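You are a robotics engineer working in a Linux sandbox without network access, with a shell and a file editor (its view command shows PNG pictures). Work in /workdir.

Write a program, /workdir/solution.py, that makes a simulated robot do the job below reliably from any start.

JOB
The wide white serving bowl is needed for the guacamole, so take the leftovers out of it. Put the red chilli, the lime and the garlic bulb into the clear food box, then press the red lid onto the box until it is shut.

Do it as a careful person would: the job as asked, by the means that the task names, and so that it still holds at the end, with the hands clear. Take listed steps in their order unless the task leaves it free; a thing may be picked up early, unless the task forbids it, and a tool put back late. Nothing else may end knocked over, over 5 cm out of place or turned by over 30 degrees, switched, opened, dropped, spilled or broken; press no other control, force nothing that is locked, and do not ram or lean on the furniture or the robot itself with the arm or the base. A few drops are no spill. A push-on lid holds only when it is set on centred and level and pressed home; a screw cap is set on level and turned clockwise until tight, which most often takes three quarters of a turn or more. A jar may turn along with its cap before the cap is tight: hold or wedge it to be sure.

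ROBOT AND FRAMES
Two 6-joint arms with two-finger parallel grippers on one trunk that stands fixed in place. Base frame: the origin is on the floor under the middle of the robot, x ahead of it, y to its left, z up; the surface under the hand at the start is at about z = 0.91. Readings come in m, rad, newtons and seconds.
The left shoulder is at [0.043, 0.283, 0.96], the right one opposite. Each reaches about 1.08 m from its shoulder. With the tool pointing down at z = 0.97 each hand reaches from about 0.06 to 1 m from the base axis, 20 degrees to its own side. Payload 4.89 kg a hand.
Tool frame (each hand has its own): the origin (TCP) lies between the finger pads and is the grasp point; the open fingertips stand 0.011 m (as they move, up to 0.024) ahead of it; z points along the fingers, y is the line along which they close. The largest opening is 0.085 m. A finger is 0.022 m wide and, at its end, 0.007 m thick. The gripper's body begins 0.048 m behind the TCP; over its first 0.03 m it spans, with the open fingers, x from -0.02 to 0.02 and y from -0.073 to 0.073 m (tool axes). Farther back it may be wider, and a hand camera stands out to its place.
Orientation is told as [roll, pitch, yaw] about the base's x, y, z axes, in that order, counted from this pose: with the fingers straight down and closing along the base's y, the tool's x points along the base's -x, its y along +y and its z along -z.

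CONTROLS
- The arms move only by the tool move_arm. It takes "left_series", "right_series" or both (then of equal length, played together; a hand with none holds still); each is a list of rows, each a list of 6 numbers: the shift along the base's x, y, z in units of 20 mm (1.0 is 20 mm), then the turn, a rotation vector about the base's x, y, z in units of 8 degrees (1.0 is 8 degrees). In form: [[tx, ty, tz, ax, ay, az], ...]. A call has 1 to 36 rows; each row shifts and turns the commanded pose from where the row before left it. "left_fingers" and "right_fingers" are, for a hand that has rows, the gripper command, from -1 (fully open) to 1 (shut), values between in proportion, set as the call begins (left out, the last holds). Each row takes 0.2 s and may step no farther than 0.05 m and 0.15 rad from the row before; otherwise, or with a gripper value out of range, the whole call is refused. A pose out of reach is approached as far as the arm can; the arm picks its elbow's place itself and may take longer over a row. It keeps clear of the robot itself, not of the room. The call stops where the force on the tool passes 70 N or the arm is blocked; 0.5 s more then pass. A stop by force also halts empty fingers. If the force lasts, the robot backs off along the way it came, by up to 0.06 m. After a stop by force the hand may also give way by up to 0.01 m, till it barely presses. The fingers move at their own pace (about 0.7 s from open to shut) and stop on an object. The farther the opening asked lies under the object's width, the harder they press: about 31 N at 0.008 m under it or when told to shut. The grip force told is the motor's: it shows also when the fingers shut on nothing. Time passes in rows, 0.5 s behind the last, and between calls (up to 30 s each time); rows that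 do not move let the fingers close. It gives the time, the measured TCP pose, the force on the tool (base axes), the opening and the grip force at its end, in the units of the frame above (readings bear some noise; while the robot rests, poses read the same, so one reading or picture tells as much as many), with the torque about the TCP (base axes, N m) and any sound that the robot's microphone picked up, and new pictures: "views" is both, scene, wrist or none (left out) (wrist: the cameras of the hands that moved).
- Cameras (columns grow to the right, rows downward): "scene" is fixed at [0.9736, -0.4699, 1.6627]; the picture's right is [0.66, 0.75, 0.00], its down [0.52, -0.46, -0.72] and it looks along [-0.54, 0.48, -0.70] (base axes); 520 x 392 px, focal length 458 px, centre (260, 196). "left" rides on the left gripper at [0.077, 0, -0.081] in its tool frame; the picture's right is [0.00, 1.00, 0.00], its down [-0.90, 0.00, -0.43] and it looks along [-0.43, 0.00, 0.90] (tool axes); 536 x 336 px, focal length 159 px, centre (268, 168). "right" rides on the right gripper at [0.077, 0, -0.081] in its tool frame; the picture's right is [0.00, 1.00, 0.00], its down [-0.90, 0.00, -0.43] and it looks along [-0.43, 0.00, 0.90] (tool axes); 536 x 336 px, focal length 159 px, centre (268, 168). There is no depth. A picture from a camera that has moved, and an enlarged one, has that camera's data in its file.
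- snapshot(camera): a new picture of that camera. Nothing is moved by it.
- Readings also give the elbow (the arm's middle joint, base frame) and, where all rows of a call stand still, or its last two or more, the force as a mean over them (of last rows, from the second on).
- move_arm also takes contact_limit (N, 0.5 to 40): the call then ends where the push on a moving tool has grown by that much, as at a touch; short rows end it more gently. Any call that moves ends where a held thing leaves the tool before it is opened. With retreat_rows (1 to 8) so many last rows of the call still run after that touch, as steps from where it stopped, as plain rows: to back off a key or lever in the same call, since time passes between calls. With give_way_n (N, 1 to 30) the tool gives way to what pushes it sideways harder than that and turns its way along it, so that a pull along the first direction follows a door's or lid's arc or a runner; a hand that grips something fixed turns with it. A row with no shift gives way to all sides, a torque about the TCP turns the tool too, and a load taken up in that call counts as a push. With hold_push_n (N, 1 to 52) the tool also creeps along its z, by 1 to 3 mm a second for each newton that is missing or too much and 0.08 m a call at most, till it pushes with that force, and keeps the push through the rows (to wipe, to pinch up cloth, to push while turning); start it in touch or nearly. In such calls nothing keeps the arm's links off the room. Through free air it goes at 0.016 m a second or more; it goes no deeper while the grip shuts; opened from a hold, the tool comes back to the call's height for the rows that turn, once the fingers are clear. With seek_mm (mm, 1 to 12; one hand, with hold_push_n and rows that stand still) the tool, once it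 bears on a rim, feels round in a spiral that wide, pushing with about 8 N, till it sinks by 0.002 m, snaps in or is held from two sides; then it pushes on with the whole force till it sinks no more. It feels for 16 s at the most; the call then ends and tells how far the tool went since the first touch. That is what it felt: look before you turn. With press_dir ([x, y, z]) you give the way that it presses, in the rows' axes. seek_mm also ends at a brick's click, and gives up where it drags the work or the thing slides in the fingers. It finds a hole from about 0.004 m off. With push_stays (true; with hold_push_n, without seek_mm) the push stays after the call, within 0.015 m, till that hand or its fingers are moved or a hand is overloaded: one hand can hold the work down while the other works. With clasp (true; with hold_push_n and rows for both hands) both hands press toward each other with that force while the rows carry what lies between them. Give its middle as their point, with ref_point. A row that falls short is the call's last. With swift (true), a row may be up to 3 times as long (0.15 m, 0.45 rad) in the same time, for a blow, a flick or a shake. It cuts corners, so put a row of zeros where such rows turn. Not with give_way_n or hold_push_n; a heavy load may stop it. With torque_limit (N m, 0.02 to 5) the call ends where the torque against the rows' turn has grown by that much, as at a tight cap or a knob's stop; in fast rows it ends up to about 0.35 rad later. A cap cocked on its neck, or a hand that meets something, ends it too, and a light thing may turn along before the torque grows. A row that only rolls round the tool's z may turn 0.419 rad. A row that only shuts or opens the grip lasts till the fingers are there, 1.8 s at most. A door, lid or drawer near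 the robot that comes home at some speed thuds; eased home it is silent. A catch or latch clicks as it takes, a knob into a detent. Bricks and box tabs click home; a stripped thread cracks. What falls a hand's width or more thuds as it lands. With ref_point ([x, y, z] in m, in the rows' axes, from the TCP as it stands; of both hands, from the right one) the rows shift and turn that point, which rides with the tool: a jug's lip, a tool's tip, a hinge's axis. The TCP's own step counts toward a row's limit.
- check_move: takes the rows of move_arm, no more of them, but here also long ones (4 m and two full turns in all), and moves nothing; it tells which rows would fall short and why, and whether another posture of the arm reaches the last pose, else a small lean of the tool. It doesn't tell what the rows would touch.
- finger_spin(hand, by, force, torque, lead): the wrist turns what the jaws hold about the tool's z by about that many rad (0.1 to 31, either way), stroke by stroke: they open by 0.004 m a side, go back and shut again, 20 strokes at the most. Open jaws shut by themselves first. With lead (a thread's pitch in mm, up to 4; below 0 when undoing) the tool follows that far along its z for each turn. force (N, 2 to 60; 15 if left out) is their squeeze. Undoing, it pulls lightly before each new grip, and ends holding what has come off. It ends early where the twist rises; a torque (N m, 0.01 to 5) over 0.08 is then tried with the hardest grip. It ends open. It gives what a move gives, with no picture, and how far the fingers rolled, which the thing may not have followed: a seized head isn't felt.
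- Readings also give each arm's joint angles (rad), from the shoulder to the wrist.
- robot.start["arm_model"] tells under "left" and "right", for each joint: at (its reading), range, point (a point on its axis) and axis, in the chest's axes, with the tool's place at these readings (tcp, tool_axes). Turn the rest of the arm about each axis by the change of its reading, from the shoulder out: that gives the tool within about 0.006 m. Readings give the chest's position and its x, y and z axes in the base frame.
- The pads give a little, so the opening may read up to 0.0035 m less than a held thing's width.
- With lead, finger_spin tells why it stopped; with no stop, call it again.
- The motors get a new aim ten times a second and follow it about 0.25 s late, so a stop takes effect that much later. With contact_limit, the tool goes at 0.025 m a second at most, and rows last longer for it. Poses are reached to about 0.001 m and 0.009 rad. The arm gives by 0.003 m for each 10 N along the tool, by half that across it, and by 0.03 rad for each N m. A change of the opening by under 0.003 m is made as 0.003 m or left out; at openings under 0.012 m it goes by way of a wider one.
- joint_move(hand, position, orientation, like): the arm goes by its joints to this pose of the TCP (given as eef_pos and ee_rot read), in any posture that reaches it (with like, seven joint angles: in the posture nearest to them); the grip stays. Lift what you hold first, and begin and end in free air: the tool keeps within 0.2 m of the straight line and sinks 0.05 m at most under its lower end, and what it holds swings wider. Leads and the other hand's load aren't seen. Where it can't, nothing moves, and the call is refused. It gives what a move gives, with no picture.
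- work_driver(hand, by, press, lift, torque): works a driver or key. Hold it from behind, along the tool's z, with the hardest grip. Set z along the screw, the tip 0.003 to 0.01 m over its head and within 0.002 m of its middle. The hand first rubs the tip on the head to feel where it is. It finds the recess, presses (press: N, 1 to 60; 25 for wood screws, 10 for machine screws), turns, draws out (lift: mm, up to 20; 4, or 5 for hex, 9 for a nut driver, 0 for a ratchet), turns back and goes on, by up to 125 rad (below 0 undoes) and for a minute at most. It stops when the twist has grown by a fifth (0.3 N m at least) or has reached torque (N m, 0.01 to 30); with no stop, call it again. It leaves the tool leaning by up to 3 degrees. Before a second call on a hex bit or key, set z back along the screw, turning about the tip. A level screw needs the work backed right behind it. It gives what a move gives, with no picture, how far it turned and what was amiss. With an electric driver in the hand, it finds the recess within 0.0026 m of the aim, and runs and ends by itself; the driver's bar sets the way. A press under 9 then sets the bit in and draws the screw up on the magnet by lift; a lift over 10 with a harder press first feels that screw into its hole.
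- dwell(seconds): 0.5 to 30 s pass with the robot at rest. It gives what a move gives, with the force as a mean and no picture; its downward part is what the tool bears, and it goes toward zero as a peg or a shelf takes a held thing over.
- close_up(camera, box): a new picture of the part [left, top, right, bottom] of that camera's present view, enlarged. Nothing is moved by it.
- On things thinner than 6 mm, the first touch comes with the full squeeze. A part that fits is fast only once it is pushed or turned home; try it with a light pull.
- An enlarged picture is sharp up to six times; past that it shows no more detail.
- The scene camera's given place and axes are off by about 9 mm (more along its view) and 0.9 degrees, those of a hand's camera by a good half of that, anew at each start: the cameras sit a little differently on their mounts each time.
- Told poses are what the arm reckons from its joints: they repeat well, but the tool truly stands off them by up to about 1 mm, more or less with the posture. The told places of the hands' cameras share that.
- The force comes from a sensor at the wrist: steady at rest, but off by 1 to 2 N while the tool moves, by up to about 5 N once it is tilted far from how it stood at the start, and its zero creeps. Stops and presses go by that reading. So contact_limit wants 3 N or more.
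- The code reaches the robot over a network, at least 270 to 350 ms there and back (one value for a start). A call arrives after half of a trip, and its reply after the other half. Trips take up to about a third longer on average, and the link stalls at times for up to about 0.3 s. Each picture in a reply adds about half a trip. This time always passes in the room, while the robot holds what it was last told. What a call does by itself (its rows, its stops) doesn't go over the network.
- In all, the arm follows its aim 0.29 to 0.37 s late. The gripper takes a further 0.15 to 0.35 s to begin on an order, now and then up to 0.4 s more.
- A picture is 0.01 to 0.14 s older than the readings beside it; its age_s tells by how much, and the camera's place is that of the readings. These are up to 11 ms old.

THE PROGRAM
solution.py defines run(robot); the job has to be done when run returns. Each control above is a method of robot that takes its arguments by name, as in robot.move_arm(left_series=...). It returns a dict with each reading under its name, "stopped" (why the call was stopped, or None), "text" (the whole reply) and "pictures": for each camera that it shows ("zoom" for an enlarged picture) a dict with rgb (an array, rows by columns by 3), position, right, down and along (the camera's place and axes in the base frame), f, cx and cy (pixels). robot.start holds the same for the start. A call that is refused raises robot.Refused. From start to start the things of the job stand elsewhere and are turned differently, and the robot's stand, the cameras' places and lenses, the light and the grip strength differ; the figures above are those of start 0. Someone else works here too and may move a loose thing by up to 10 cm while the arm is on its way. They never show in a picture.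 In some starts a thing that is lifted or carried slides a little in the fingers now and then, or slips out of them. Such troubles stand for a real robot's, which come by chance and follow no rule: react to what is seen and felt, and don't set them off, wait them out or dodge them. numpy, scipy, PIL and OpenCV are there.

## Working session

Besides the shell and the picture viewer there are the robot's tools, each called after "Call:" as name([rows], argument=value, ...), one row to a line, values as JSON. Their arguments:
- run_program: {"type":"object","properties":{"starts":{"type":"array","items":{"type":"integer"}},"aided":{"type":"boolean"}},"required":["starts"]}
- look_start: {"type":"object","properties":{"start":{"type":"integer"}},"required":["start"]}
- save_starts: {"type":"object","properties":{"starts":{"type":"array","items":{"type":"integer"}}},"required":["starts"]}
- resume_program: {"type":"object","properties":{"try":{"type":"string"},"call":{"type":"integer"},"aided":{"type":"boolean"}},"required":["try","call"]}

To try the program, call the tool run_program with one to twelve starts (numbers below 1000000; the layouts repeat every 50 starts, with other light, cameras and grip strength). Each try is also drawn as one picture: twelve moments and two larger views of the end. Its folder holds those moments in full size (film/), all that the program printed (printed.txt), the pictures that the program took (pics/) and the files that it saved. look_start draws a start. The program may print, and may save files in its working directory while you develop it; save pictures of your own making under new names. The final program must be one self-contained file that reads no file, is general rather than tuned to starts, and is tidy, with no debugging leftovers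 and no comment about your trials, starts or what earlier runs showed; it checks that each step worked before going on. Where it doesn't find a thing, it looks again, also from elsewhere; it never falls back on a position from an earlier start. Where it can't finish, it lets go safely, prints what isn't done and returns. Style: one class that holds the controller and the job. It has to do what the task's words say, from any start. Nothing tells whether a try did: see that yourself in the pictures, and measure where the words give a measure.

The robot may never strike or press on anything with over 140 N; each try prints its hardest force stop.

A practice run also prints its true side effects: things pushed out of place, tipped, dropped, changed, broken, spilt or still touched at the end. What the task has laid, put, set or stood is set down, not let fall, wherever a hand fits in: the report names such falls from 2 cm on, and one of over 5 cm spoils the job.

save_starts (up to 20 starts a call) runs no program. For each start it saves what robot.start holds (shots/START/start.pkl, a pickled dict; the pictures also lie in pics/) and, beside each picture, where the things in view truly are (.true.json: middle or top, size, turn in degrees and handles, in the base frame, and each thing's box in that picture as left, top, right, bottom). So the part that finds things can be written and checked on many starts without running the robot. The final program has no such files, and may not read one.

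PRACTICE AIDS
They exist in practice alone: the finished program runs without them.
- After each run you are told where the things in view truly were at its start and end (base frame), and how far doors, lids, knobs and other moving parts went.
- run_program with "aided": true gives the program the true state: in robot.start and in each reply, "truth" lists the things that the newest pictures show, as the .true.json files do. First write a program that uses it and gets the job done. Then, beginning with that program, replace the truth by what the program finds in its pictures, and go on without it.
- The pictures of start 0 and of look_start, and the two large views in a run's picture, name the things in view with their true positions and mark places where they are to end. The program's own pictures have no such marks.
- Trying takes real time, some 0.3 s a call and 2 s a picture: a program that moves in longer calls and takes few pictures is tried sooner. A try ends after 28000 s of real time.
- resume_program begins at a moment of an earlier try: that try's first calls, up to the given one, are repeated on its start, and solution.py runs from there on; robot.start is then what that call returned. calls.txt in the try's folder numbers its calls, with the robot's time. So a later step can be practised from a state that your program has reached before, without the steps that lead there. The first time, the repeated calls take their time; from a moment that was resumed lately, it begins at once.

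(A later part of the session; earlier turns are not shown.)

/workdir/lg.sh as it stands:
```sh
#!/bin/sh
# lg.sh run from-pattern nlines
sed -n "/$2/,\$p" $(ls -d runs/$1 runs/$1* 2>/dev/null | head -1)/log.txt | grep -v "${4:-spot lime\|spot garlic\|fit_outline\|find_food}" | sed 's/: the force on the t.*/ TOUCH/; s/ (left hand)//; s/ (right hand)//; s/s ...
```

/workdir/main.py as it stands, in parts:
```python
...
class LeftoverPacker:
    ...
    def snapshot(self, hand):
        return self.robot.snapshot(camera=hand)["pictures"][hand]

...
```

```bash
cd /workdir && ./lg.sh 021_start9 "> pick (chilli" 30 "fit_outline" | cut -c1-220; for s in 2 3 4 5 13 21; do echo start $s; ./lg.sh 021_start$s "> pick (chilli" 22 "fit_outline\|TRUE\|spot" | grep "^#" | cut -c1-150 | head -12; done
```

```text
> pick (chilli,left) #38
#39 t=80.3 l rows=9 [0.7257, 0.1852, 1.0447] [0.005, -0.002, 1.402] w=0.027/0.0 F=[0.1, 0.5, 0.7]  
= spot chilli -> {centre=[0.7267, 0.1872, 0.9263] axis=[-0.1909, -0.981, -0.0341] bow=[-0.0337, 0.0065, 0.0] error=0.0004}
THING big avocado half [1.008, -0.153, 0.955] [0.097, 0.069, 0.04] [0.934, 0.975]
#41 t=85.8 l rows=19 [0.7255, 0.1843, 0.9566] [0.005, -0.002, 1.4] w=0.027/0.1 F=[-0.5, 0.0, 0.6]  
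#42 t=88.6 l rows=9 [0.7258, 0.1842, 0.9477] [0.004, -0.002, 1.4] w=0.027/0.1 F=[-1.3, 0.0, 1.7] row 9 TOUCH
TRUE chilli ([0.727, 0.19, 0.928], -102.0, 167)
#43 t=90.2 l rows=1 [0.7258, 0.1842, 0.9477] [0.004, -0.002, 1.4] w=0.0198/0.1 F=[-0.6, -0.3, 0.5]  
TRUE chilli ([0.727, 0.191, 0.928], -101.0, 167)
#44 t=92.0 l rows=1 [0.7258, 0.1842, 0.9477] [0.004, -0.002, 1.4] w=0.0175/1.7 F=[-0.4, -0.1, 0.5]  
TRUE chilli ([0.725, 0.191, 0.928], -101.0, 154)
#45 t=93.8 l rows=1 [0.7258, 0.1842, 0.9477] [0.004, -0.002, 1.4] w=0.0205/0.1 F=[-0.5, -0.1, 0.7]  
TRUE chilli ([0.725, 0.191, 0.928], -100.0, 147)
#46 t=96.3 l rows=1 [0.7258, 0.1842, 0.9477] [0.004, -0.002, 1.4] w=0.0228/0.0 F=[-0.6, -0.1, 1.0]  
#47 t=98.6 l rows=1 [0.7258, 0.1842, 0.9477] [0.004, -0.002, 1.4] w=0.0144/32.0 F=[-0.6, -0.1, 0.7]  
TRUE chilli ([0.725, 0.191, 0.935], -100.0, 146)
#48 t=99.6 l rows=9 [0.7256, 0.1844, 0.9562] [0.004, -0.002, 1.4] w=0.0148/2.9 F=[0.0, 0.0, 0.0] row 1: the held thing lefe 
= pick chilli -> True
> place () #48
= plan_release  -> {cost=0.0162 position=[0.4808, 0.0541, 0.9574] over=[0.4808, 0.0541, 1.0159] axes=R(h=-90.7,z=[0.0, 0.0, -1.0]) opening=0.0238 fall=0.0135 perch=0.0000 local=[-0.004, -0.002, 0.0]}
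TRUE chilli ([0.479, 0.125, 1.059], -91.0, 146)
#49 t=103.1 l rows=12 [0.4807, 0.1189, 1.0799] [0.003, -0.005, 1.559] w=0.0148/2.7 F=[0.2, -0.4, 0.7]  
TRUE chilli ([0.478, 0.126, 1.046], -91.0, 146)
#50 t=104.3 l rows=1 [0.4799, 0.1193, 1.0672] [0.005, -0.005, 1.557] w=0.0148/3.3 F=[-0.7, 0.3, 0.3]  
TRUE chilli ([0.479, 0.125, 1.046], -91.0, 146)
TRUE chilli ([0.479, 0.126, 1.046], -91.0, 146)
= spot lime -> None
= spot garlic bulb -> None
= spot chilli -> None
= plan_release  -> {cost=0.0161 position=[0.4801, 0.0539, 0.9574] over=[0.4801, 0.0539, 1.0159] axes=R(h=-91.3,z=[0.0, 0.0, -1.0]) opening=0.0238 fall=0.0135 perch=0.0000 local=[-0.004, -0.002, 0.0]}
start 2
#50 t=113.6 l rows=21 [0.6268, 0.1834, 1.0454] [-0.004, 0.002, 1.056] w=0.0325/0.1 F=[-0.3, -0.1, 0.4]  
#52 t=118.9 l rows=19 [0.6298, 0.1867, 0.957] [-0.004, 0.002, 1.054] w=0.0325/0.1 F=[-0.5, -0.4, 0.2]  
#53 t=121.7 l rows=9 [0.6298, 0.1863, 0.9445] [-0.005, 0.002, 1.054] w=0.0325/0.0 F=[-0.5, -0.1, 0.2]  
#54 t=123.2 l rows=1 [0.6297, 0.1863, 0.9446] [-0.004, 0.002, 1.054] w=0.0196/0.1 F=[-0.8, 0.1, 0.2]  
#55 t=124.9 l rows=1 [0.6297, 0.1863, 0.9446] [-0.004, 0.002, 1.054] w=0.0165/0.3 F=[-0.6, -0.1, 0.1]  
#56 t=126.4 l rows=1 [0.6297, 0.1863, 0.9446] [-0.004, 0.002, 1.054] w=0.0157/7.8 F=[-0.5, -0.2, 0.3]  
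#57 t=129.2 l rows=9 [0.629, 0.1867, 1.0442] [-0.005, 0.002, 1.054] w=0.0157/8.0 F=[-0.2, 0.1, -0.6]  
#58 t=133.7 l rows=17 [0.5198, -0.2184, 1.0794] [-0.002, 0.004, -0.972] w=0.0157/7.0 F=[-0.5, 0.2, 0.0]  
#59 t=134.8 l rows=1 [0.5197, -0.2182, 1.0666] [-0.003, 0.004, -0.971] w=0.0157/7.7 F=[-0.3, -0.5, 0.3]  
#63 t=138.5 l rows=5 [0.4814, -0.1549, 1.0121] [0.14, 0.002, -0.97] w=0.0157/7.4 F=[-0.7, 0.0, 0.3]  
#65 t=142.5 l rows=13 [0.4819, -0.155, 0.9611] [0.14, 0.0, -0.97] w=0.0157/7.3 F=[-0.3, 0.1, 1.0]  
#66 t=144.0 l rows=1 [0.4818, -0.155, 0.9612] [0.14, 0.0, -0.97] w=0.0249/0.0 F=[-0.3, 0.2, 1.0]  
start 3
#30 t=69.7 l rows=26 [0.7254, 0.2241, 1.0457] [0.0, 0.003, 1.115] w=0.0325/0.1 F=[0.0, 0.4, -0.7]  
#32 t=75.1 l rows=19 [0.7275, 0.2264, 0.9575] [0.0, 0.003, 1.113] w=0.0325/0.0 F=[-1.3, 0.6, -0.7]  
#33 t=77.8 l rows=9 [0.7272, 0.2266, 0.945] [0.0, 0.003, 1.113] w=0.0325/0.1 F=[-0.9, 0.7, 0.9]  
#34 t=79.2 l rows=1 [0.727, 0.2265, 0.9442] [0.0, 0.003, 1.113] w=0.0195/0.1 F=[-0.6, 0.5, -0.2]  
#35 t=80.9 l rows=1 [0.727, 0.2262, 0.9443] [0.0, 0.003, 1.113] w=0.0172/1.4 F=[-0.8, -0.6, -0.1]  
#36 t=82.6 l rows=1 [0.727, 0.2262, 0.9443] [0.0, 0.003, 1.113] w=0.02/0.1 F=[-0.6, 0.4, 0.0]  
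#37 t=84.0 l rows=1 [0.727, 0.2262, 0.9443] [0.0, 0.003, 1.113] w=0.0169/4.4 F=[-0.8, 0.2, 0.0]  
#38 t=86.6 l rows=9 [0.7264, 0.2264, 1.0446] [0.0, 0.003, 1.113] w=0.0164/3.9 F=[-0.7, 0.0, -0.8]  
#39 t=89.5 l rows=9 [0.8108, 0.0372, 1.0769] [-0.053, 0.047, 1.932] w=0.0164/3.1 F=[-1.0, 1.2, 0.0]  
#40 t=90.6 l rows=1 [0.8108, 0.0376, 1.0644] [-0.052, 0.047, 1.939] w=0.0164/3.0 F=[0.1, 0.6, 0.0]  
#44 t=95.2 l rows=9 [0.8222, -0.0376, 1.0272] [0.0, 0.281, 1.583] w=0.0164/3.7 F=[-0.1, 0.8, 0.2]  
#46 t=99.9 l rows=16 [0.8222, -0.0379, 0.9649] [0.0, 0.285, 1.583] w=0.0164/3.8 F=[0.2, 0.2, -0.9]  
start 4
#41 t=100.6 l rows=27 [0.7283, 0.1716, 1.0448] [0.007, -0.004, 1.073] w=0.0331/0.0 F=[-0.2, 0.3, 0.5]  
#43 t=106.1 l rows=19 [0.7296, 0.1731, 0.9561] [0.005, -0.003, 1.072] w=0.0331/0.0 F=[-0.3, -0.3, -0.1]  
#44 t=108.9 l rows=9 [0.7297, 0.1732, 0.9441] [0.005, -0.003, 1.072] w=0.0331/0.1 F=[-0.8, 0.2, 0.6]  
#45 t=110.5 l rows=1 [0.7296, 0.1732, 0.9441] [0.005, -0.003, 1.072] w=0.0202/0.0 F=[-0.7, 0.1, 0.4]  
#46 t=112.3 l rows=1 [0.7297, 0.1732, 0.9441] [0.005, -0.003, 1.072] w=0.0173/0.0 F=[-0.7, 0.0, 0.4]  
#47 t=114.2 l rows=1 [0.7297, 0.1732, 0.9442] [0.005, -0.003, 1.072] w=0.0137/7.4 F=[-0.8, -0.1, 0.3]  
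#48 t=117.0 l rows=9 [0.7286, 0.1733, 1.044] [0.005, -0.003, 1.072] w=0.0137/7.6 F=[0.2, -0.4, -0.6]  
#49 t=120.2 l rows=10 [0.6768, -0.1043, 1.0792] [0.0, 0.002, 1.231] w=0.0137/7.8 F=[-0.3, -0.5, -0.8]  
#50 t=121.3 l rows=1 [0.6772, -0.1037, 1.0663] [0.0, 0.002, 1.231] w=0.0137/7.1 F=[-0.2, -0.1, 0.2]  
#54 t=127.4 l rows=15 [0.6402, -0.1471, 1.0127] [0.103, -0.103, -0.223] w=0.0137/7.8 F=[0.0, 0.3, -0.3]  
#56 t=131.8 l rows=14 [0.6405, -0.1471, 0.9601] [0.103, -0.103, -0.223] w=0.0133/6.1 F=[-0.1, -0.6, -0.2]  
#57 t=133.3 l rows=1 [0.6405, -0.1471, 0.9589] [0.103, -0.103, -0.223] w=0.0227/0.2 F=[0.1, -0.6, 0.0]  
start 5
#60 t=133.5 l rows=10 [0.6791, 0.1308, 1.0457] [0.0, 0.0, 1.042] w=0.0332/0.1 F=[-1.8, 0.5, 0.2]  
#62 t=138.9 l rows=19 [0.6801, 0.1316, 0.9571] [0.0, 0.0, 1.042] w=0.0332/0.1 F=[-0.5, 0.3, 0.7]  
#63 t=141.6 l rows=9 [0.6797, 0.1315, 0.9446] [0.0, 0.0, 1.042] w=0.0332/0.0 F=[-1.9, 1.1, 0.1]  
#64 t=143.3 l rows=1 [0.6797, 0.1315, 0.9447] [0.0, 0.0, 1.042] w=0.0204/0.0 F=[-1.8, 1.1, 0.2]  
#65 t=145.1 l rows=1 [0.6797, 0.1315, 0.9447] [0.0, 0.0, 1.042] w=0.0172/0.0 F=[-1.8, 1.0, 0.3]  
#66 t=146.8 l rows=1 [0.6798, 0.1315, 0.9448] [0.0, 0.0, 1.04] w=0.0136/0.2 F=[-1.7, 0.8, 0.5]  
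#67 t=149.2 l rows=1 [0.6798, 0.1315, 0.9448] [0.0, 0.0, 1.04] w=0.012/12.9 F=[-2.0, 1.1, 0.3]  
#68 t=150.9 l rows=9 [0.6798, 0.1313, 0.9977] [-0.004, 0.002, 1.038] w=0.01/0.0 F=[-0.9, 0.3, -1.3] row 5: the held thing lefe 
#69 t=152.7 l rows=1 [0.6799, 0.1315, 0.9977] [-0.002, 0.002, 1.038] w=0.0328/0.0 F=[-1.1, 0.2, -1.0]  
#70 t=154.4 l rows=4 [0.6794, 0.1316, 1.0444] [-0.002, 0.002, 1.038] w=0.0328/0.1 F=[-0.4, 0.8, -1.3]  
#71 t=156.3 l rows=5 [0.721, 0.2026, 1.1079] [-0.002, 0.002, 1.038] w=0.0328/0.0 F=[-0.8, -0.2, 0.0]  
#74 t=159.6 l rows=5 [0.6736, 0.1318, 1.0444] [0.002, 0.002, 0.984] w=0.0328/0.1 F=[-1.3, 0.8, 0.2]  
start 13
#43 t=94.0 l rows=27 [0.6291, 0.2205, 1.0451] [0.002, 0.005, 1.155] w=0.0333/0.1 F=[0.4, -0.1, 0.3]  
#45 t=99.3 l rows=19 [0.6302, 0.2223, 0.9568] [0.001, 0.003, 1.154] w=0.0333/0.0 F=[-0.3, 0.1, 0.5]  
#46 t=102.0 l rows=9 [0.6303, 0.2221, 0.9445] [0.001, 0.003, 1.154] w=0.0333/0.0 F=[-0.2, 0.0, 0.8]  
#47 t=103.5 l rows=1 [0.6302, 0.2221, 0.9445] [0.001, 0.003, 1.154] w=0.0204/0.1 F=[-0.2, 0.0, 0.8]  
#48 t=105.3 l rows=1 [0.6302, 0.2221, 0.9445] [0.001, 0.003, 1.154] w=0.0171/0.1 F=[-0.1, 0.0, 0.6]  
#49 t=107.0 l rows=1 [0.6304, 0.222, 0.9446] [0.0, 0.003, 1.152] w=0.0159/10.0 F=[0.3, -0.4, 0.7]  
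#50 t=109.8 l rows=9 [0.6297, 0.2229, 1.0439] [0.001, 0.005, 1.154] w=0.0156/8.4 F=[0.1, 0.2, -0.1]  
#51 t=112.5 l rows=8 [0.4295, 0.2248, 1.0794] [0.002, 0.002, 1.705] w=0.0156/9.2 F=[0.8, -0.1, 0.1]  
#52 t=113.6 l rows=1 [0.4302, 0.2246, 1.0665] [0.002, 0.002, 1.705] w=0.0156/8.6 F=[-0.5, 0.0, 0.9]  
#56 t=117.5 l rows=6 [0.4453, 0.1418, 1.0199] [-0.103, 0.101, 1.691] w=0.0156/8.5 F=[0.0, 0.3, 0.7]  
#58 t=122.2 l rows=16 [0.4453, 0.1419, 0.9596] [-0.101, 0.101, 1.691] w=0.0156/8.8 F=[0.0, 0.5, 0.6]  
#59 t=123.7 l rows=1 [0.4452, 0.1423, 0.9588] [-0.101, 0.101, 1.691] w=0.0249/0.2 F=[0.2, -0.1, 0.3]  
start 21
#41 t=97.5 l rows=12 [0.7583, 0.1347, 1.044] [0.0, 0.0, 1.302] w=0.0275/0.0 F=[0.2, 0.0, 0.6]  
#43 t=103.0 l rows=19 [0.758, 0.1351, 0.9553] [0.001, 0.0, 1.3] w=0.0275/0.1 F=[0.0, 0.1, 0.2]  
#44 t=105.8 l rows=9 [0.7584, 0.1351, 0.9431] [0.0, 0.0, 1.3] w=0.0272/0.0 F=[0.4, 0.1, 0.1]  
#45 t=107.2 l rows=1 [0.7584, 0.1351, 0.9431] [0.0, 0.0, 1.3] w=0.0203/0.1 F=[0.0, 0.0, 0.3]  
#46 t=108.9 l rows=1 [0.7584, 0.1351, 0.9431] [0.0, 0.0, 1.3] w=0.0168/0.0 F=[0.2, 0.1, 0.3]  
#47 t=111.0 l rows=1 [0.7583, 0.1352, 0.9433] [0.0, 0.0, 1.3] w=0.0157/6.1 F=[0.0, 0.2, 0.4]  
#48 t=113.8 l rows=9 [0.7581, 0.1353, 1.0428] [0.0, 0.0, 1.3] w=0.0157/6.1 F=[-0.2, -0.2, 0.1]  
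#49 t=121.9 l rows=35 [0.7642, -0.1489, 1.069] [0.173, 0.216, -2.949] w=0.0152/2.8 F=[-0.5, -0.3, 0.1]  
#50 t=123.4 l rows=2 [0.7671, -0.1581, 1.0581] [0.21, 0.181, -2.771] w=0.0152/2.6 F=[-0.9, -0.4, -0.2]  
#54 t=127.7 l rows=5 [0.7924, -0.1304, 1.0276] [0.002, 0.414, -2.965] w=0.0152/2.8 F=[0.3, -0.4, 0.0]  
#56 t=132.7 l rows=17 [0.7924, -0.13, 0.9612] [0.003, 0.412, -2.963] w=0.0152/2.4 F=[0.2, -1.5, 0.3]  
#57 t=134.3 l rows=1 [0.7924, -0.1301, 0.9614] [0.003, 0.412, -2.963] w=0.0248/0.0 F=[0.3, -1.4, 0.1]  
```

```bash
cd /workdir && ls runs/021_start9 && sed -n 40,52p runs/021_start9/calls.txt | cut -c1-400; echo; sed -n 44,50p runs/021_start1/calls.txt | cut -c1-400
```

```text
calls.txt
dump.pkl
film
film.png
log.txt
pics
printed.txt
solution.py
40 80.7 s close_up
41 85.8 s move_arm
42 88.6 s move_arm
43 90.2 s move_arm
44 92.0 s move_arm
45 93.8 s move_arm
46 96.3 s move_arm
47 98.6 s move_arm
48 99.6 s move_arm
49 103.1 s move_arm
50 104.3 s move_arm
51 104.7 s close_up
52 105.3 s close_up

44 108.9 s move_arm
45 110.4 s move_arm
46 112.2 s move_arm
47 114.0 s move_arm
48 116.8 s move_arm
49 118.5 s move_arm
50 119.7 s move_arm
```

```bash
cd /workdir && for f in runs/0*/log.txt; do grep -H "rows=1 " $f | awk '{for(i=1;i<=NF;i++) if($i ~ /^w=/){split(substr($i,3),a,"/"); if (a[1]<0.024 && a[1]>0.0125 && a[2]>9) print $1,$2,$3,$i}}'; done | head -40; ls runs | wc -l
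```

```text
runs/021_start13/log.txt: #49 t=107.0 w=0.0159/10.0
runs/021_start9/log.txt: #47 t=98.6 w=0.0144/32.0
55
```

```bash
cd /workdir && cat > solution.py <<'EOF'
import numpy as np
def run(robot):
    def show(tag, r):
        ch = [ (x["centre"], x["yaw"], x["tilt"]) for x in r.get("truth") or [] if x["name"]=="chilli"]
        print(tag, r["t"], r["left_width"], r["left_finger_force"], r["left_contact_force"], r["stopped"], ch)
    def fingers(w, wait=True):
        r = robot.move_arm(left_series=[[0,0,0,0,0,0]], left_fingers=1-2*w/0.085)
        show(f"ask {w:.4f}", r)
        return r
    fingers(0.0199); r = fingers(0.0168)
    r = fingers(0.0199)
    r = fingers(0.0152)
    print(r["text"][:900])
    for _ in range(6):
        show("dwell", robot.dwell(seconds=0.5))
EOF
```

```text
(no output)
```

Call:
resume_program(try="021_start9", call=42, aided=true)

```text
start 9: the program ran to its end; ended at 105 s after 10 calls; force stops 0; side effects: chilli is still touched; picture: runs/022_start9/film.png
truly, at the start (base frame, m): chilli middle [0.694, 0.204, 0.928], turned -108.0 degrees; food box middle [0.479, 0.062, 0.94], turned 89.0 degrees; lime middle [0.665, 0.227, 0.941], turned -34.0 degrees; garlic bulb middle [0.645, 0.183, 0.948], turned -41.0 degrees; lid middle [0.513, -0.21, 0.918], turned -90.0 degrees; serving bowl middle [0.69, 0.2, 0.96], turned -90.0 degrees
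truly, at the end (base frame, m): chilli middle [0.725, 0.191, 0.928], turned -100.0 degrees; food box middle [0.479, 0.062, 0.94], turned 89.0 degrees; lime middle [0.664, 0.225, 0.941], turned -33.0 degrees; garlic bulb middle [0.649, 0.172, 0.95], turned -75.0 degrees; serving bowl middle [0.69, 0.2, 0.96], turned -90.0 degrees; third worktop cupboard drawer middle [0.635, 0.11, 0.761], slid to 0.0 (shut 0.0, open 0.34); scored avocado cube middle [0.955, -0.01, 0.95], turned 103.0 degrees; blue glass mixing bowl middle [1.057, 0.131, 0.964], turned -90.0 degrees; fork middle [0.79, 0.57, 0.921], turned -90.0 degrees; potato masher middle [0.71, 0.57, 0.94], turned -90.0 degrees; dish of diced onion middle [0.94, 0.57, 0.933], turned -90.0 degrees; lid middle [0.513, -0.21, 0.918], turned -90.0 degrees
truly, parts that move: third worktop cupboard drawer slides from 0 (shut) to 340 (open) mm: 0 at the start, 0 to 0 on the way, 0 at the end
ask 0.0199 90.2 0.0198 0.0 [-0.5, -0.3, 0.8] None [([0.727, 0.19, 0.928], -102.0, 167)]
ask 0.0168 92.0 0.0171 1.5 [-0.5, -0.2, 0.4] None [([0.727, 0.191, 0.928], -102.0, 167)]
ask 0.0199 93.8 0.0201 0.0 [-0.5, -0.1, 0.7] None [([0.725, 0.191, 0.928], -102.0, 156)]
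ask 0.0152 96.3 0.0167 0.0 [-0.6, -0.1, 1.0] None [([0.725, 0.191, 0.928], -100.0, 147)]
t: 96.3
left_eef_pos: [0.7259, 0.1842, 0.9477]
left_ee_rot: [0.004, -0.002, 1.4]
left_contact_force: [-0.6, -0.1, 1.0]
left_mean force: [-0.49, -0.24, 0.64]
left_wrist_torque: [0.02, -0.1, 0.0]
left_width: 0.0167
left_finger_force: 0.0
left_joint angles: [0.15, 0.559, 0.0, 1.353, 1.906, 1.573, 1.55]
left_elbow: [0.2811, 0.379, 1.321]
right_eef_pos: [0.4205, -0.5609, 1.1895]
right_ee_rot: [0.0, 0.003, -0.004]
right_contact_force: [-0.1, -0.1, -0.5]
right_mean force: [-0.14, 0.1, -0.51]
right_wrist_torque: [0.03, 0.03, -0.03]
right_width: 0.0851
right_finger_force: 0.0
right_joint angles: [-0.724, -0.293, 0.0, 1.698, 1.403, 1.573, -0.721]
right_elbow: [-0.027, -0.3331, 1.367]
left joints allow a turn about the tool's z of: [4.538, -1.396]
chest position: [-0.0, -0.0, 0.9598]
chest axes: [[1.0, 0.0, 0.0], [0.0, 1.0, 0.0], [0.0, 0.0, 1.0]]
dwell 97.8 0.016 2.4 [-0.4, -0.2, 0.6] None [([0.725, 0.191, 0.928], -100.0, 146)]
dwell 99.2 0.016 2.5 [-0.5, -0.4, 0.7] None [([0.725, 0.191, 0.928], -100.0, 146)]
dwell 100.6 0.016 2.1 [-0.6, -0.2, 0.6] None [([0.725, 0.191, 0.928], -100.0, 146)]
dwell 102.0 0.016 2.0 [-0.4, -0.2, 0.7] None [([0.725, 0.191, 0.928], -100.0, 146)]
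dwell 103.3 0.016 2.5 [-0.1, -0.2, 0.6] None [([0.725, 0.191, 0.928], -100.0, 146)]
dwell 104.7 0.016 2.2 [-0.6, -0.1, 0.5] None [([0.725, 0.191, 0.928], -100.0, 146)]
```

```bash
cd /workdir && cat > solution.py <<'EOF'
import numpy as np
def run(robot):
    last = [robot.start["t"]]
    def show(tag, r, h="right"):
        print(tag, f"dt={r['t']-last[0]:.1f}", r[h+"_width"], r[h+"_finger_force"], end=" | "); last[0] = r["t"]
    def fingers(w, h="right"):
        r = robot.move_arm(**{h+"_series": [[0,0,0,0,0,0]], h+"_fingers": 1-2*w/0.085})
        show(f"ask {w:.4f}", r, h)
        return r
    for seq in ([0.027, 0.0199, 0.0168, 0.0137, 0.0106, 0.0075], [0.027, 0.017, 0.0155, 0.014, 0.0125, 0.011, 0.0095, 0.008], [0.027, 0.0168, 0.0199, 0.0152, 0.0199, 0.0152, 0.0183, 0.0122],
                [0.033, 0.015, 0.033, 0.014, 0.033, 0.013, 0.033, 0.012, 0.033, 0.011], [0.02, 0.019, 0.018, 0.017, 0.016, 0.015, 0.014, 0.013]):
        for w in seq:
            fingers(w)
        print()
    r = robot.snapshot(camera="right"); print([k for k in r if k!="pictures"])
    r = robot.check_move(right_series=[[0,0,0.1,0,0,0]]); print([k for k in r if k!="pictures"], r["text"][:300])
EOF
```

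```text
(no output)
```

Call:
resume_program(try="021_start9", call=42, aided=true)

```text
start 9: the program ran to its end; ended at 153 s after 42 calls; force stops 0; side effects: serving bowl is still touched; picture: runs/023_start9/film.png
truly, at the start (base frame, m): chilli middle [0.694, 0.204, 0.928], turned -108.0 degrees; food box middle [0.479, 0.062, 0.94], turned 89.0 degrees; lime middle [0.665, 0.227, 0.941], turned -34.0 degrees; garlic bulb middle [0.645, 0.183, 0.948], turned -41.0 degrees; lid middle [0.513, -0.21, 0.918], turned -90.0 degrees; serving bowl middle [0.69, 0.2, 0.96], turned -90.0 degrees
truly, at the end (base frame, m): chilli middle [0.727, 0.19, 0.928], turned -102.0 degrees; food box middle [0.479, 0.062, 0.94], turned 89.0 degrees; lime middle [0.664, 0.225, 0.941], turned -33.0 degrees; garlic bulb middle [0.65, 0.173, 0.949], turned -76.0 degrees; serving bowl middle [0.69, 0.2, 0.96], turned -90.0 degrees; third worktop cupboard drawer middle [0.635, 0.11, 0.761], slid to 0.0 (shut 0.0, open 0.34); blue glass mixing bowl middle [1.057, 0.131, 0.964], turned -90.0 degrees; big avocado half middle [0.964, -0.053, 0.955], turned 103.0 degrees; potato masher middle [0.71, 0.57, 0.94], turned -90.0 degrees; lid middle [0.513, -0.21, 0.918], turned -90.0 degrees
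truly, parts that move: third worktop cupboard drawer slides from 0 (shut) to 340 (open) mm: 0 at the start, 0 to 0 on the way, 0 at the end
ask 0.0270 dt=2.0 0.027 0.1 | ask 0.0199 dt=1.6 0.0198 0.0 | ask 0.0168 dt=1.8 0.0167 0.0 | ask 0.0137 dt=1.7 0.0137 0.1 | ask 0.0106 dt=1.8 0.0106 0.0 | ask 0.0075 dt=1.8 0.0076 0.0 | 
ask 0.0270 dt=1.8 0.027 0.0 | ask 0.0170 dt=1.6 0.0167 0.0 | ask 0.0155 dt=1.2 0.0167 0.0 | ask 0.0140 dt=1.7 0.0137 0.1 | ask 0.0125 dt=1.2 0.0137 0.0 | ask 0.0110 dt=1.9 0.0106 0.1 | ask 0.0095 dt=1.8 0.0095 0.0 | ask 0.0080 dt=1.2 0.0095 0.1 | 
ask 0.0270 dt=1.5 0.027 0.1 | ask 0.0168 dt=1.8 0.0167 0.0 | ask 0.0199 dt=1.8 0.0198 0.0 | ask 0.0152 dt=1.4 0.0148 0.0 | ask 0.0199 dt=1.6 0.0198 0.1 | ask 0.0152 dt=1.4 0.0148 0.0 | ask 0.0183 dt=1.8 0.0186 0.2 | ask 0.0122 dt=1.3 0.0118 0.1 | 
ask 0.0330 dt=1.6 0.0327 0.0 | ask 0.0150 dt=1.6 0.0148 0.1 | ask 0.0330 dt=1.6 0.0327 0.1 | ask 0.0140 dt=1.5 0.0137 0.1 | ask 0.0330 dt=1.6 0.0327 0.1 | ask 0.0130 dt=1.6 0.0129 0.1 | ask 0.0330 dt=1.5 0.0327 0.1 | ask 0.0120 dt=1.6 0.0118 0.1 | ask 0.0330 dt=1.6 0.0327 0.1 | ask 0.0110 dt=1.8 0.0106 0.1 | 
ask 0.0200 dt=1.6 0.0198 0.0 | ask 0.0190 dt=1.2 0.0198 0.0 | ask 0.0180 dt=1.1 0.0198 0.0 | ask 0.0170 dt=1.8 0.0167 0.1 | ask 0.0160 dt=1.2 0.0167 0.2 | ask 0.0150 dt=1.1 0.0167 0.0 | ask 0.0140 dt=1.8 0.0137 0.0 | ask 0.0130 dt=1.2 0.0137 0.1 | 
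['stopped', 'text', 'taken', 'truth']
['stopped', 'text', 'every row is in reach', 'truth'] every row is in reach
```

```bash
cd /workdir && cat > solution.py <<'EOF'
import numpy as np
def run(robot):
    last = [robot.start["t"]]
    def show(tag, r, h="left"):
        ch = [x["tilt"] for x in r.get("truth") or [] if x["name"]=="chilli"]
        print(tag, f"dt={r['t']-last[0]:.1f}", r[h+"_width"], r[h+"_finger_force"], *ch, end=" | "); last[0] = r["t"]
    def fingers(w, h="left"):
        r = robot.move_arm(**{h+"_series": [[0,0,0,0,0,0]], h+"_fingers": 1-2*w/0.085})
        show(f"ask {w:.4f}", r, h)
        return r
    def rest():
        show("", robot.move_arm(left_series=[[0,0,0,0,0,0]]))
    for w in (0.0165, 0.016, 0.0155, 0.015, 0.0145, 0.014, 0.0135, 0.013, 0.0125, 0.015, 0.0155, 0.016):
        fingers(w); rest(); rest(); fingers(0.024); print()
EOF
```

```text
(no output)
```

Call:
resume_program(try="021_start9", call=42, aided=true)

```text
start 9: the program ran to its end; ended at 158 s after 48 calls; force stops 0; side effects: chilli broken; picture: runs/024_start9/film.png
truly, at the start (base frame, m): chilli middle [0.694, 0.204, 0.928], turned -108.0 degrees; food box middle [0.479, 0.062, 0.94], turned 89.0 degrees; lime middle [0.665, 0.227, 0.941], turned -34.0 degrees; garlic bulb middle [0.645, 0.183, 0.948], turned -41.0 degrees; lid middle [0.513, -0.21, 0.918], turned -90.0 degrees; serving bowl middle [0.69, 0.2, 0.96], turned -90.0 degrees
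truly, at the end (base frame, m): chilli middle [0.723, 0.192, 0.927], turned -96.0 degrees; food box middle [0.479, 0.062, 0.94], turned 89.0 degrees; lime middle [0.664, 0.225, 0.941], turned -33.0 degrees; garlic bulb middle [0.649, 0.172, 0.95], turned -75.0 degrees; serving bowl middle [0.69, 0.2, 0.96], turned -90.0 degrees; third worktop cupboard drawer middle [0.635, 0.11, 0.761], slid to 0.0 (shut 0.0, open 0.34); blue glass mixing bowl middle [1.057, 0.131, 0.964], turned -90.0 degrees; potato masher middle [0.71, 0.57, 0.94], turned -90.0 degrees; lid middle [0.513, -0.21, 0.918], turned -90.0 degrees
truly, parts that move: third worktop cupboard drawer slides from 0 (shut) to 340 (open) mm: 0 at the start, 0 to 0 on the way, 0 at the end
ask 0.0165 dt=1.6 0.0171 1.4 166 |  dt=1.2 0.0171 1.5 166 |  dt=1.2 0.0171 1.5 166 | ask 0.0240 dt=1.5 0.0239 0.0 145 | 
ask 0.0160 dt=1.4 0.0167 1.5 137 |  dt=1.2 0.0167 1.6 137 |  dt=1.1 0.0167 1.2 137 | ask 0.0240 dt=1.7 0.0236 0.1 121 | 
ask 0.0155 dt=1.5 0.0156 0.0 109 |  dt=1.2 0.0156 0.0 109 |  dt=1.3 0.0156 0.2 109 | ask 0.0240 dt=1.5 0.0236 0.1 122 | 
ask 0.0150 dt=1.6 0.0148 0.0 111 |  dt=1.2 0.0148 0.0 111 |  dt=1.3 0.0148 0.0 111 | ask 0.0240 dt=1.5 0.0236 0.1 123 | 
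ask 0.0145 dt=1.6 0.0156 1.2 119 |  dt=1.2 0.0156 1.2 119 |  dt=1.2 0.0156 1.2 119 | ask 0.0240 dt=1.4 0.0239 0.1 124 | 
ask 0.0140 dt=2.2 0.0239 0.1 123 |  dt=1.1 0.0141 0.1 116 |  dt=1.2 0.0141 0.1 116 | ask 0.0240 dt=1.5 0.0239 0.0 123 | 
ask 0.0135 dt=2.4 0.0152 0.0 121 |  dt=1.2 0.0152 0.1 123 |  dt=1.1 0.0152 0.1 123 | ask 0.0240 dt=1.4 0.0243 0.1 123 | 
ask 0.0130 dt=2.3 0.016 0.2 123 |  dt=1.6 0.0152 0.2 124 |  dt=1.2 0.0141 4.2 122 | ask 0.0240 dt=1.6 0.0236 0.0 124 | 
ask 0.0125 dt=2.5 0.0125 0.2 107 |  dt=0.9 0.0129 0.8 107 |  dt=1.2 0.0129 1.4 107 | ask 0.0240 dt=1.4 0.0236 0.0 123 | 
ask 0.0150 dt=1.5 0.0144 0.0 120 |  dt=1.2 0.0144 0.1 120 |  dt=1.2 0.0144 0.1 120 | ask 0.0240 dt=1.6 0.0236 0.0 120 | 
ask 0.0155 dt=1.6 0.0156 0.1 120 |  dt=1.2 0.0156 0.1 120 |  dt=1.3 0.0156 0.0 120 | ask 0.0240 dt=1.4 0.0236 0.1 120 | 
ask 0.0160 dt=1.5 0.0156 0.0 120 |  dt=1.2 0.0156 0.0 120 |  dt=1.2 0.0156 0.0 120 | ask 0.0240 dt=1.6 0.0236 0.1 120 |
```

```bash
cd /workdir && cat > solution.py <<'EOF'
import numpy as np
def run(robot):
    def call(n, w=None, h="left"):
        rows = [[0,0,0.002*(-1)**k,0,0,0] for k in range(n)]
        kw = {} if w is None else {h+"_fingers": 1-2*w/0.085}
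        return robot.move_arm(**{h+"_series": rows}, **kw)
    def fingers(w, h="left"):
        return robot.move_arm(**{h+"_series": [[0,0,0,0,0,0]], h+"_fingers": 1-2*w/0.085})
    for w in (0.0135, 0.0135, 0.0135):
        out = []
        for n in range(1, 7):
            t0 = fingers(0.024)["t"] + 0.35
            row = []
            for k in range(4):
                r = call(n, w) if k == 0 else call(1)
                ch = [x["tilt"] for x in r.get("truth") or [] if x["name"]=="chilli"]
                row.append(f"{r['t']-t0:.1f}s {r['left_width']*1000:.1f}/{r['left_finger_force']:.1f}/{ch[0]}" + ("S" if r["stopped"] else ""))
            print(w, n, " | ".join(row))
EOF
```

```text
(no output)
```

Call:
resume_program(try="021_start9", call=42, aided=true)

```text
start 9: the program ran to its end; ended at 221 s after 90 calls; force stops 0; side effects: chilli is still touched; picture: runs/025_start9/film.png
truly, at the start (base frame, m): chilli middle [0.694, 0.204, 0.928], turned -108.0 degrees; food box middle [0.479, 0.062, 0.94], turned 89.0 degrees; lime middle [0.665, 0.227, 0.941], turned -34.0 degrees; garlic bulb middle [0.645, 0.183, 0.948], turned -41.0 degrees; lid middle [0.513, -0.21, 0.918], turned -90.0 degrees; serving bowl middle [0.69, 0.2, 0.96], turned -90.0 degrees
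truly, at the end (base frame, m): chilli middle [0.723, 0.192, 0.927], turned -95.0 degrees; food box middle [0.479, 0.062, 0.94], turned 89.0 degrees; lime middle [0.664, 0.225, 0.941], turned -33.0 degrees; garlic bulb middle [0.65, 0.173, 0.949], turned -76.0 degrees; serving bowl middle [0.69, 0.2, 0.96], turned -90.0 degrees; third worktop cupboard drawer middle [0.635, 0.11, 0.761], slid to 0.0 (shut 0.0, open 0.34); blue glass mixing bowl middle [1.057, 0.131, 0.964], turned -90.0 degrees; potato masher middle [0.71, 0.57, 0.94], turned -90.0 degrees; lid middle [0.513, -0.21, 0.918], turned -90.0 degrees
truly, parts that move: third worktop cupboard drawer slides from 0 (shut) to 340 (open) mm: 0 at the start, 0 to 0 on the way, 0 at the end
0.0135 1 1.5s 16.7/12.5/166 | 2.7s 16.7/12.5/166 | 4.0s 16.7/12.4/166 | 5.2s 16.7/12.5/166
0.0135 2 1.7s 16.0/9.0/139 | 2.8s 16.0/8.9/139 | 4.0s 16.0/9.4/139 | 5.2s 16.0/9.1/139
0.0135 3 1.7s 16.0/8.2/139 | 2.9s 16.0/8.5/139 | 4.1s 16.0/8.5/139 | 5.3s 16.0/8.5/139
0.0135 4 2.0s 16.0/8.3/139 | 3.2s 16.0/8.3/139 | 4.4s 16.0/8.3/139 | 5.7s 16.0/8.7/139
0.0135 5 2.0s 16.0/8.9/139 | 3.2s 16.0/8.2/139 | 4.2s 16.0/8.3/139 | 5.5s 16.0/8.2/139
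0.0135 6 2.3s 16.0/10.8/139 | 3.5s 16.0/10.0/139 | 4.7s 16.0/9.8/139 | 6.0s 16.0/9.8/139
0.0135 1 1.3s 16.0/8.4/139 | 2.5s 16.0/8.0/139 | 3.7s 16.0/8.0/139 | 4.9s 16.0/8.6/139
0.0135 2 1.2s 16.0/10.6/139 | 2.5s 16.0/10.4/139 | 3.7s 16.0/10.8/139 | 4.8s 16.0/10.6/139
0.0135 3 1.7s 16.0/8.2/139 | 2.9s 16.0/8.7/139 | 4.1s 16.0/8.2/139 | 5.3s 16.0/8.5/139
0.0135 4 1.9s 16.0/10.4/139 | 3.1s 16.0/10.3/139 | 4.3s 16.0/10.8/139 | 5.4s 16.0/10.4/139
0.0135 5 2.2s 16.0/11.1/139 | 3.3s 16.0/10.7/139 | 4.4s 16.0/10.1/139 | 5.7s 16.0/11.0/139
0.0135 6 2.2s 16.0/10.6/139 | 3.4s 16.0/10.5/139 | 4.7s 16.0/11.0/139 | 5.8s 16.0/10.8/139
0.0135 1 1.2s 16.0/8.6/138 | 2.4s 16.0/8.8/138 | 3.7s 16.0/8.3/138 | 4.9s 16.0/8.6/138
0.0135 2 1.4s 14.1/1.4/106 | 2.7s 14.1/1.6/106 | 3.8s 14.1/1.8/106 | 5.0s 14.1/2.0/106
0.0135 3 1.5s 14.4/1.3/111 | 2.8s 14.4/1.3/111 | 3.9s 14.4/0.3/111 | 5.2s 14.4/1.5/111
0.0135 4 1.8s 14.8/2.9/117 | 3.1s 14.8/3.3/117 | 4.2s 14.8/3.5/117 | 5.4s 14.8/3.2/117
0.0135 5 2.1s 15.2/4.1/121 | 3.4s 15.2/4.1/121 | 4.6s 15.2/4.4/121 | 5.8s 15.2/3.9/121
0.0135 6 2.2s 13.7/0.1/112S | 3.3s 13.7/0.7/112 | 4.5s 13.7/0.1/112 | 5.8s 13.7/0.5/112
```

```bash
cd /workdir && cat > solution.py <<'EOF'
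import numpy as np
def run(robot):
    last = [robot.start["t"]]; sign = [1]
    def show(tag, r, h="left"):
        ch = [x["tilt"] for x in r.get("truth") or [] if x["name"]=="chilli"]
        print(tag, f"dt={r['t']-last[0]:.1f}", r[h+"_width"], r[h+"_finger_force"], *ch, end=" | "); last[0] = r["t"]
    def row():
        sign[0] *= -1
        return [[0,0,0.002*sign[0],0,0,0]]
    def fingers(w, h="left"):
        r = robot.move_arm(**{h+"_series": row(), h+"_fingers": 1-2*w/0.085})
        show(f"ask {w:.4f}", r, h)
        return r
    def rest():
        show("", robot.move_arm(left_series=row()))
    for w in (0.0165, 0.016, 0.0155, 0.015, 0.0145, 0.014, 0.0135, 0.013, 0.0125, 0.015, 0.0155, 0.016):
        fingers(w); rest(); rest(); fingers(0.024); print()
EOF
```

```text
(no output)
```

Call:
resume_program(try="021_start9", call=42, aided=true)

```text
start 9: the program ran to its end; ended at 158 s after 48 calls; force stops 0; side effects: chilli broken; picture: runs/026_start9/film.png
truly, at the start (base frame, m): chilli middle [0.694, 0.204, 0.928], turned -108.0 degrees; food box middle [0.479, 0.062, 0.94], turned 89.0 degrees; lime middle [0.665, 0.227, 0.941], turned -34.0 degrees; garlic bulb middle [0.645, 0.183, 0.948], turned -41.0 degrees; lid middle [0.513, -0.21, 0.918], turned -90.0 degrees; serving bowl middle [0.69, 0.2, 0.96], turned -90.0 degrees
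truly, at the end (base frame, m): chilli middle [0.723, 0.192, 0.927], turned -96.0 degrees; food box middle [0.479, 0.062, 0.94], turned 89.0 degrees; lime middle [0.664, 0.225, 0.941], turned -33.0 degrees; garlic bulb middle [0.649, 0.172, 0.95], turned -75.0 degrees; serving bowl middle [0.69, 0.2, 0.96], turned -90.0 degrees; third worktop cupboard drawer middle [0.635, 0.11, 0.761], slid to 0.0 (shut 0.0, open 0.34); blue glass mixing bowl middle [1.057, 0.131, 0.964], turned -90.0 degrees; potato masher middle [0.71, 0.57, 0.94], turned -90.0 degrees; lid middle [0.513, -0.21, 0.918], turned -90.0 degrees
truly, parts that move: third worktop cupboard drawer slides from 0 (shut) to 340 (open) mm: 0 at the start, 0 to 0 on the way, 0 at the end
ask 0.0165 dt=1.6 0.0171 1.4 166 |  dt=1.2 0.0171 1.5 166 |  dt=1.2 0.0171 1.5 166 | ask 0.0240 dt=1.5 0.0239 0.0 145 | 
ask 0.0160 dt=1.4 0.0167 1.5 137 |  dt=1.2 0.0167 1.6 137 |  dt=1.1 0.0167 1.2 137 | ask 0.0240 dt=1.7 0.0236 0.1 121 | 
ask 0.0155 dt=1.5 0.0156 0.0 109 |  dt=1.2 0.0156 0.0 109 |  dt=1.3 0.0156 0.2 109 | ask 0.0240 dt=1.5 0.0236 0.1 122 | 
ask 0.0150 dt=1.6 0.0148 0.0 111 |  dt=1.2 0.0148 0.0 111 |  dt=1.3 0.0148 0.0 111 | ask 0.0240 dt=1.5 0.0236 0.1 123 | 
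ask 0.0145 dt=1.6 0.0156 1.2 119 |  dt=1.2 0.0156 1.2 119 |  dt=1.2 0.0156 1.2 119 | ask 0.0240 dt=1.4 0.0239 0.1 124 | 
ask 0.0140 dt=2.2 0.0239 0.1 123 |  dt=1.1 0.0141 0.1 116 |  dt=1.2 0.0141 0.1 116 | ask 0.0240 dt=1.5 0.0239 0.0 123 | 
ask 0.0135 dt=2.4 0.0152 0.0 121 |  dt=1.2 0.0152 0.1 123 |  dt=1.1 0.0152 0.1 123 | ask 0.0240 dt=1.4 0.0243 0.1 123 | 
ask 0.0130 dt=2.3 0.016 0.2 123 |  dt=1.6 0.0152 0.2 124 |  dt=1.2 0.0141 4.2 122 | ask 0.0240 dt=1.6 0.0236 0.0 124 | 
ask 0.0125 dt=2.5 0.0125 0.2 107 |  dt=0.9 0.0129 0.8 107 |  dt=1.2 0.0129 1.4 107 | ask 0.0240 dt=1.4 0.0236 0.0 123 | 
ask 0.0150 dt=1.5 0.0144 0.0 120 |  dt=1.2 0.0144 0.1 120 |  dt=1.2 0.0144 0.1 120 | ask 0.0240 dt=1.6 0.0236 0.0 120 | 
ask 0.0155 dt=1.6 0.0156 0.1 120 |  dt=1.2 0.0156 0.1 120 |  dt=1.3 0.0156 0.0 120 | ask 0.0240 dt=1.4 0.0236 0.1 120 | 
ask 0.0160 dt=1.5 0.0156 0.0 120 |  dt=1.2 0.0156 0.0 120 |  dt=1.2 0.0156 0.0 120 | ask 0.0240 dt=1.6 0.0236 0.1 120 |
```

```bash
cd /workdir && cat > solution.py <<'EOF'
import numpy as np
def run(robot):
    sign = [1]
    def call(n, w=None):
        rows = []
        for k in range(n):
            sign[0] *= -1; rows.append([0,0,0.3*sign[0],0,0,0])
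        if w is None:
            return robot.move_arm(right_series=rows)
        return robot.move_arm(right_series=rows, left_series=[[0]*6]*n, left_fingers=1-2*w/0.085)
    def fingers(w, h="left"):
        return robot.move_arm(**{h+"_series": [[0,0,0,0,0,0]], h+"_fingers": 1-2*w/0.085})
    for w in (0.0165, 0.016, 0.0155, 0.015, 0.0145):
        fingers(w); call(1); fingers(0.024)
    for w in (0.014, 0.0135, 0.013):
        for n in range(1, 6):
            t0 = fingers(0.024)["t"] + 0.35
            row = []
            for k in range(4):
                r = call(n, w) if k == 0 else call(1)
                ch = [x["tilt"] for x in r.get("truth") or [] if x["name"]=="chilli"]
                row.append(f"{r['t']-t0:.1f}s {r['left_width']*1000:.1f}/{r['left_finger_force']:.1f}/{ch[0]}" + ("S" if r["stopped"] else ""))
            print(w, n, " | ".join(row))
EOF
```

```text
(no output)
```

Call:
resume_program(try="021_start9", call=42, aided=true)

```text
start 9: the program ran to its end; ended at 214 s after 90 calls; force stops 0; side effects: chilli is still touched; picture: runs/027_start9/film.png
truly, at the start (base frame, m): chilli middle [0.694, 0.204, 0.928], turned -108.0 degrees; food box middle [0.479, 0.062, 0.94], turned 89.0 degrees; lime middle [0.665, 0.227, 0.941], turned -34.0 degrees; garlic bulb middle [0.645, 0.183, 0.948], turned -41.0 degrees; lid middle [0.513, -0.21, 0.918], turned -90.0 degrees; serving bowl middle [0.69, 0.2, 0.96], turned -90.0 degrees
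truly, at the end (base frame, m): chilli middle [0.723, 0.193, 0.927], turned -94.0 degrees; food box middle [0.479, 0.062, 0.94], turned 89.0 degrees; lime middle [0.664, 0.225, 0.941], turned -33.0 degrees; garlic bulb middle [0.65, 0.173, 0.949], turned -76.0 degrees; serving bowl middle [0.69, 0.2, 0.96], turned -90.0 degrees; third worktop cupboard drawer middle [0.635, 0.11, 0.761], slid to 0.0 (shut 0.0, open 0.34); blue glass mixing bowl middle [1.057, 0.131, 0.964], turned -90.0 degrees; potato masher middle [0.71, 0.57, 0.94], turned -90.0 degrees; lid middle [0.513, -0.21, 0.918], turned -90.0 degrees
truly, parts that move: third worktop cupboard drawer slides from 0 (shut) to 340 (open) mm: 0 at the start, 0 to 0 on the way, 0 at the end
0.014 1 1.5s 15.2/1.5/122 | 2.7s 15.2/1.9/122 | 3.9s 15.2/2.0/122 | 5.0s 15.2/2.1/122
0.014 2 1.7s 14.8/2.5/122 | 2.9s 14.8/3.4/122 | 4.1s 14.8/2.3/122 | 5.2s 14.8/2.4/122
0.014 3 1.2s 14.8/2.9/122 | 2.4s 14.8/3.0/122 | 3.6s 14.8/3.5/122 | 4.9s 14.8/2.9/122
0.014 4 2.2s 14.4/0.6/119S | 3.2s 14.4/0.5/119 | 4.4s 14.1/0.7/115 | 5.7s 14.1/0.0/114
0.014 5 1.7s 14.8/1.2/122 | 2.8s 14.8/1.2/122 | 4.1s 14.8/1.5/122 | 5.3s 14.8/1.3/122
0.0135 1 1.5s 14.4/2.4/121 | 2.7s 14.4/1.6/121 | 3.9s 14.4/2.8/121 | 5.1s 14.4/2.5/121
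0.0135 2 1.1s 14.4/3.4/122 | 2.2s 14.4/2.7/122 | 3.5s 14.4/3.3/122 | 4.7s 14.4/3.0/122
0.0135 3 1.3s 14.4/2.8/122 | 2.5s 14.4/2.8/122 | 3.7s 14.4/2.9/122 | 4.8s 14.4/2.9/122
0.0135 4 1.4s 14.4/4.2/121 | 2.5s 14.4/2.5/121 | 3.8s 14.4/2.8/121 | 4.9s 14.4/3.1/121
0.0135 5 1.6s 14.4/3.3/121 | 2.8s 14.4/2.8/121 | 4.0s 14.4/3.6/121 | 5.2s 14.4/3.3/121
0.013 1 1.4s 14.4/3.8/121 | 2.7s 14.1/2.8/120 | 3.8s 14.1/3.0/120 | 4.9s 14.1/3.0/120
0.013 2 1.1s 12.9/4.4/109 | 2.3s 12.9/4.5/109 | 3.4s 12.9/4.2/109 | 4.6s 12.9/4.1/109
0.013 3 1.2s 13.7/0.3/113 | 2.4s 13.7/0.3/113 | 3.5s 13.3/0.1/113 | 4.6s 13.3/0.1/112
0.013 4 2.0s 15.6/0.0/120S | 3.2s 13.3/1.6/112 | 4.4s 13.3/1.5/112 | 5.6s 13.3/2.1/112
0.013 5 1.6s 13.7/0.6/114 | 2.8s 13.7/1.3/114 | 3.9s 13.7/0.9/114 | 5.1s 13.7/0.9/114
```

```bash
cd /workdir && cat > solution.py <<'EOF'
import numpy as np
def run(robot):
    def fingers(w=None, h="left"):
        kw = {} if w is None else {h+"_fingers": 1-2*w/0.085}
        r = robot.move_arm(**{h+"_series": [[0,0,0,0,0,0]]}, **kw)
        ch = [x["tilt"] for x in r.get("truth") or [] if x["name"]=="chilli"]
        print(w, r["t"], r["left_width"], r["left_finger_force"], ch)
    fingers(0.012); fingers(); robot.dwell(seconds=10); fingers(); fingers(0.024)
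EOF
```

```text
(no output)
```

Call:
resume_program(try="021_start9", call=42, aided=true)

```text
start 9: the program ran to its end; ended at 106 s after 5 calls; force stops 0; side effects: none; picture: runs/028_start9/film.png
truly, at the start (base frame, m): chilli middle [0.694, 0.204, 0.928], turned -108.0 degrees; food box middle [0.479, 0.062, 0.94], turned 89.0 degrees; lime middle [0.665, 0.227, 0.941], turned -34.0 degrees; garlic bulb middle [0.645, 0.183, 0.948], turned -41.0 degrees; lid middle [0.513, -0.21, 0.918], turned -90.0 degrees; serving bowl middle [0.69, 0.2, 0.96], turned -90.0 degrees
truly, at the end (base frame, m): chilli middle [0.726, 0.191, 0.928], turned -102.0 degrees; food box middle [0.479, 0.062, 0.94], turned 89.0 degrees; lime middle [0.664, 0.225, 0.941], turned -33.0 degrees; garlic bulb middle [0.649, 0.172, 0.95], turned -75.0 degrees; serving bowl middle [0.69, 0.2, 0.96], turned -90.0 degrees; third worktop cupboard drawer middle [0.635, 0.11, 0.761], slid to 0.0 (shut 0.0, open 0.34); blue glass mixing bowl middle [1.057, 0.131, 0.964], turned -90.0 degrees; potato masher middle [0.71, 0.57, 0.94], turned -90.0 degrees; lid middle [0.513, -0.21, 0.918], turned -90.0 degrees
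truly, parts that move: third worktop cupboard drawer slides from 0 (shut) to 340 (open) mm: 0 at the start, 0 to 0 on the way, 0 at the end
0.012 90.2 0.0163 18.2 [167]
None 91.4 0.0163 18.3 [167]
None 103.5 0.0163 18.1 [167]
0.024 105.7 0.0243 0.0 [164]
```

```bash
cd /workdir && sed -i 's/fingers(0.012); fingers(); robot.dwell(seconds=10)/fingers(0.0108); fingers(); robot.dwell(seconds=3)/' solution.py
```

```text
(no output)
```

Call:
resume_program(try="021_start9", call=42, aided=true)

```text
start 9: the program ran to its end; ended at 99 s after 5 calls; force stops 0; side effects: none; picture: runs/029_start9/film.png
truly, at the start (base frame, m): chilli middle [0.694, 0.204, 0.928], turned -108.0 degrees; food box middle [0.479, 0.062, 0.94], turned 89.0 degrees; lime middle [0.665, 0.227, 0.941], turned -34.0 degrees; garlic bulb middle [0.645, 0.183, 0.948], turned -41.0 degrees; lid middle [0.513, -0.21, 0.918], turned -90.0 degrees; serving bowl middle [0.69, 0.2, 0.96], turned -90.0 degrees
truly, at the end (base frame, m): chilli middle [0.722, 0.191, 0.927], turned -102.0 degrees; food box middle [0.479, 0.062, 0.94], turned 89.0 degrees; lime middle [0.664, 0.225, 0.941], turned -33.0 degrees; garlic bulb middle [0.649, 0.172, 0.95], turned -75.0 degrees; serving bowl middle [0.69, 0.2, 0.96], turned -90.0 degrees; third worktop cupboard drawer middle [0.635, 0.11, 0.761], slid to 0.0 (shut 0.0, open 0.34); blue glass mixing bowl middle [1.057, 0.131, 0.964], turned -90.0 degrees; potato masher middle [0.71, 0.57, 0.94], turned -90.0 degrees; lid middle [0.513, -0.21, 0.918], turned -90.0 degrees
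truly, parts that move: third worktop cupboard drawer slides from 0 (shut) to 340 (open) mm: 0 at the start, 0 to 0 on the way, 0 at the end
0.0108 90.9 0.016 19.3 [167]
None 92.1 0.016 19.4 [167]
None 97.1 0.016 19.3 [167]
0.024 98.7 0.0239 0.0 [139]
```

```bash
cd /workdir && sed -i 's/fingers(0.0108)/fingers(0.009)/' solution.py
```

```text
(no output)
```

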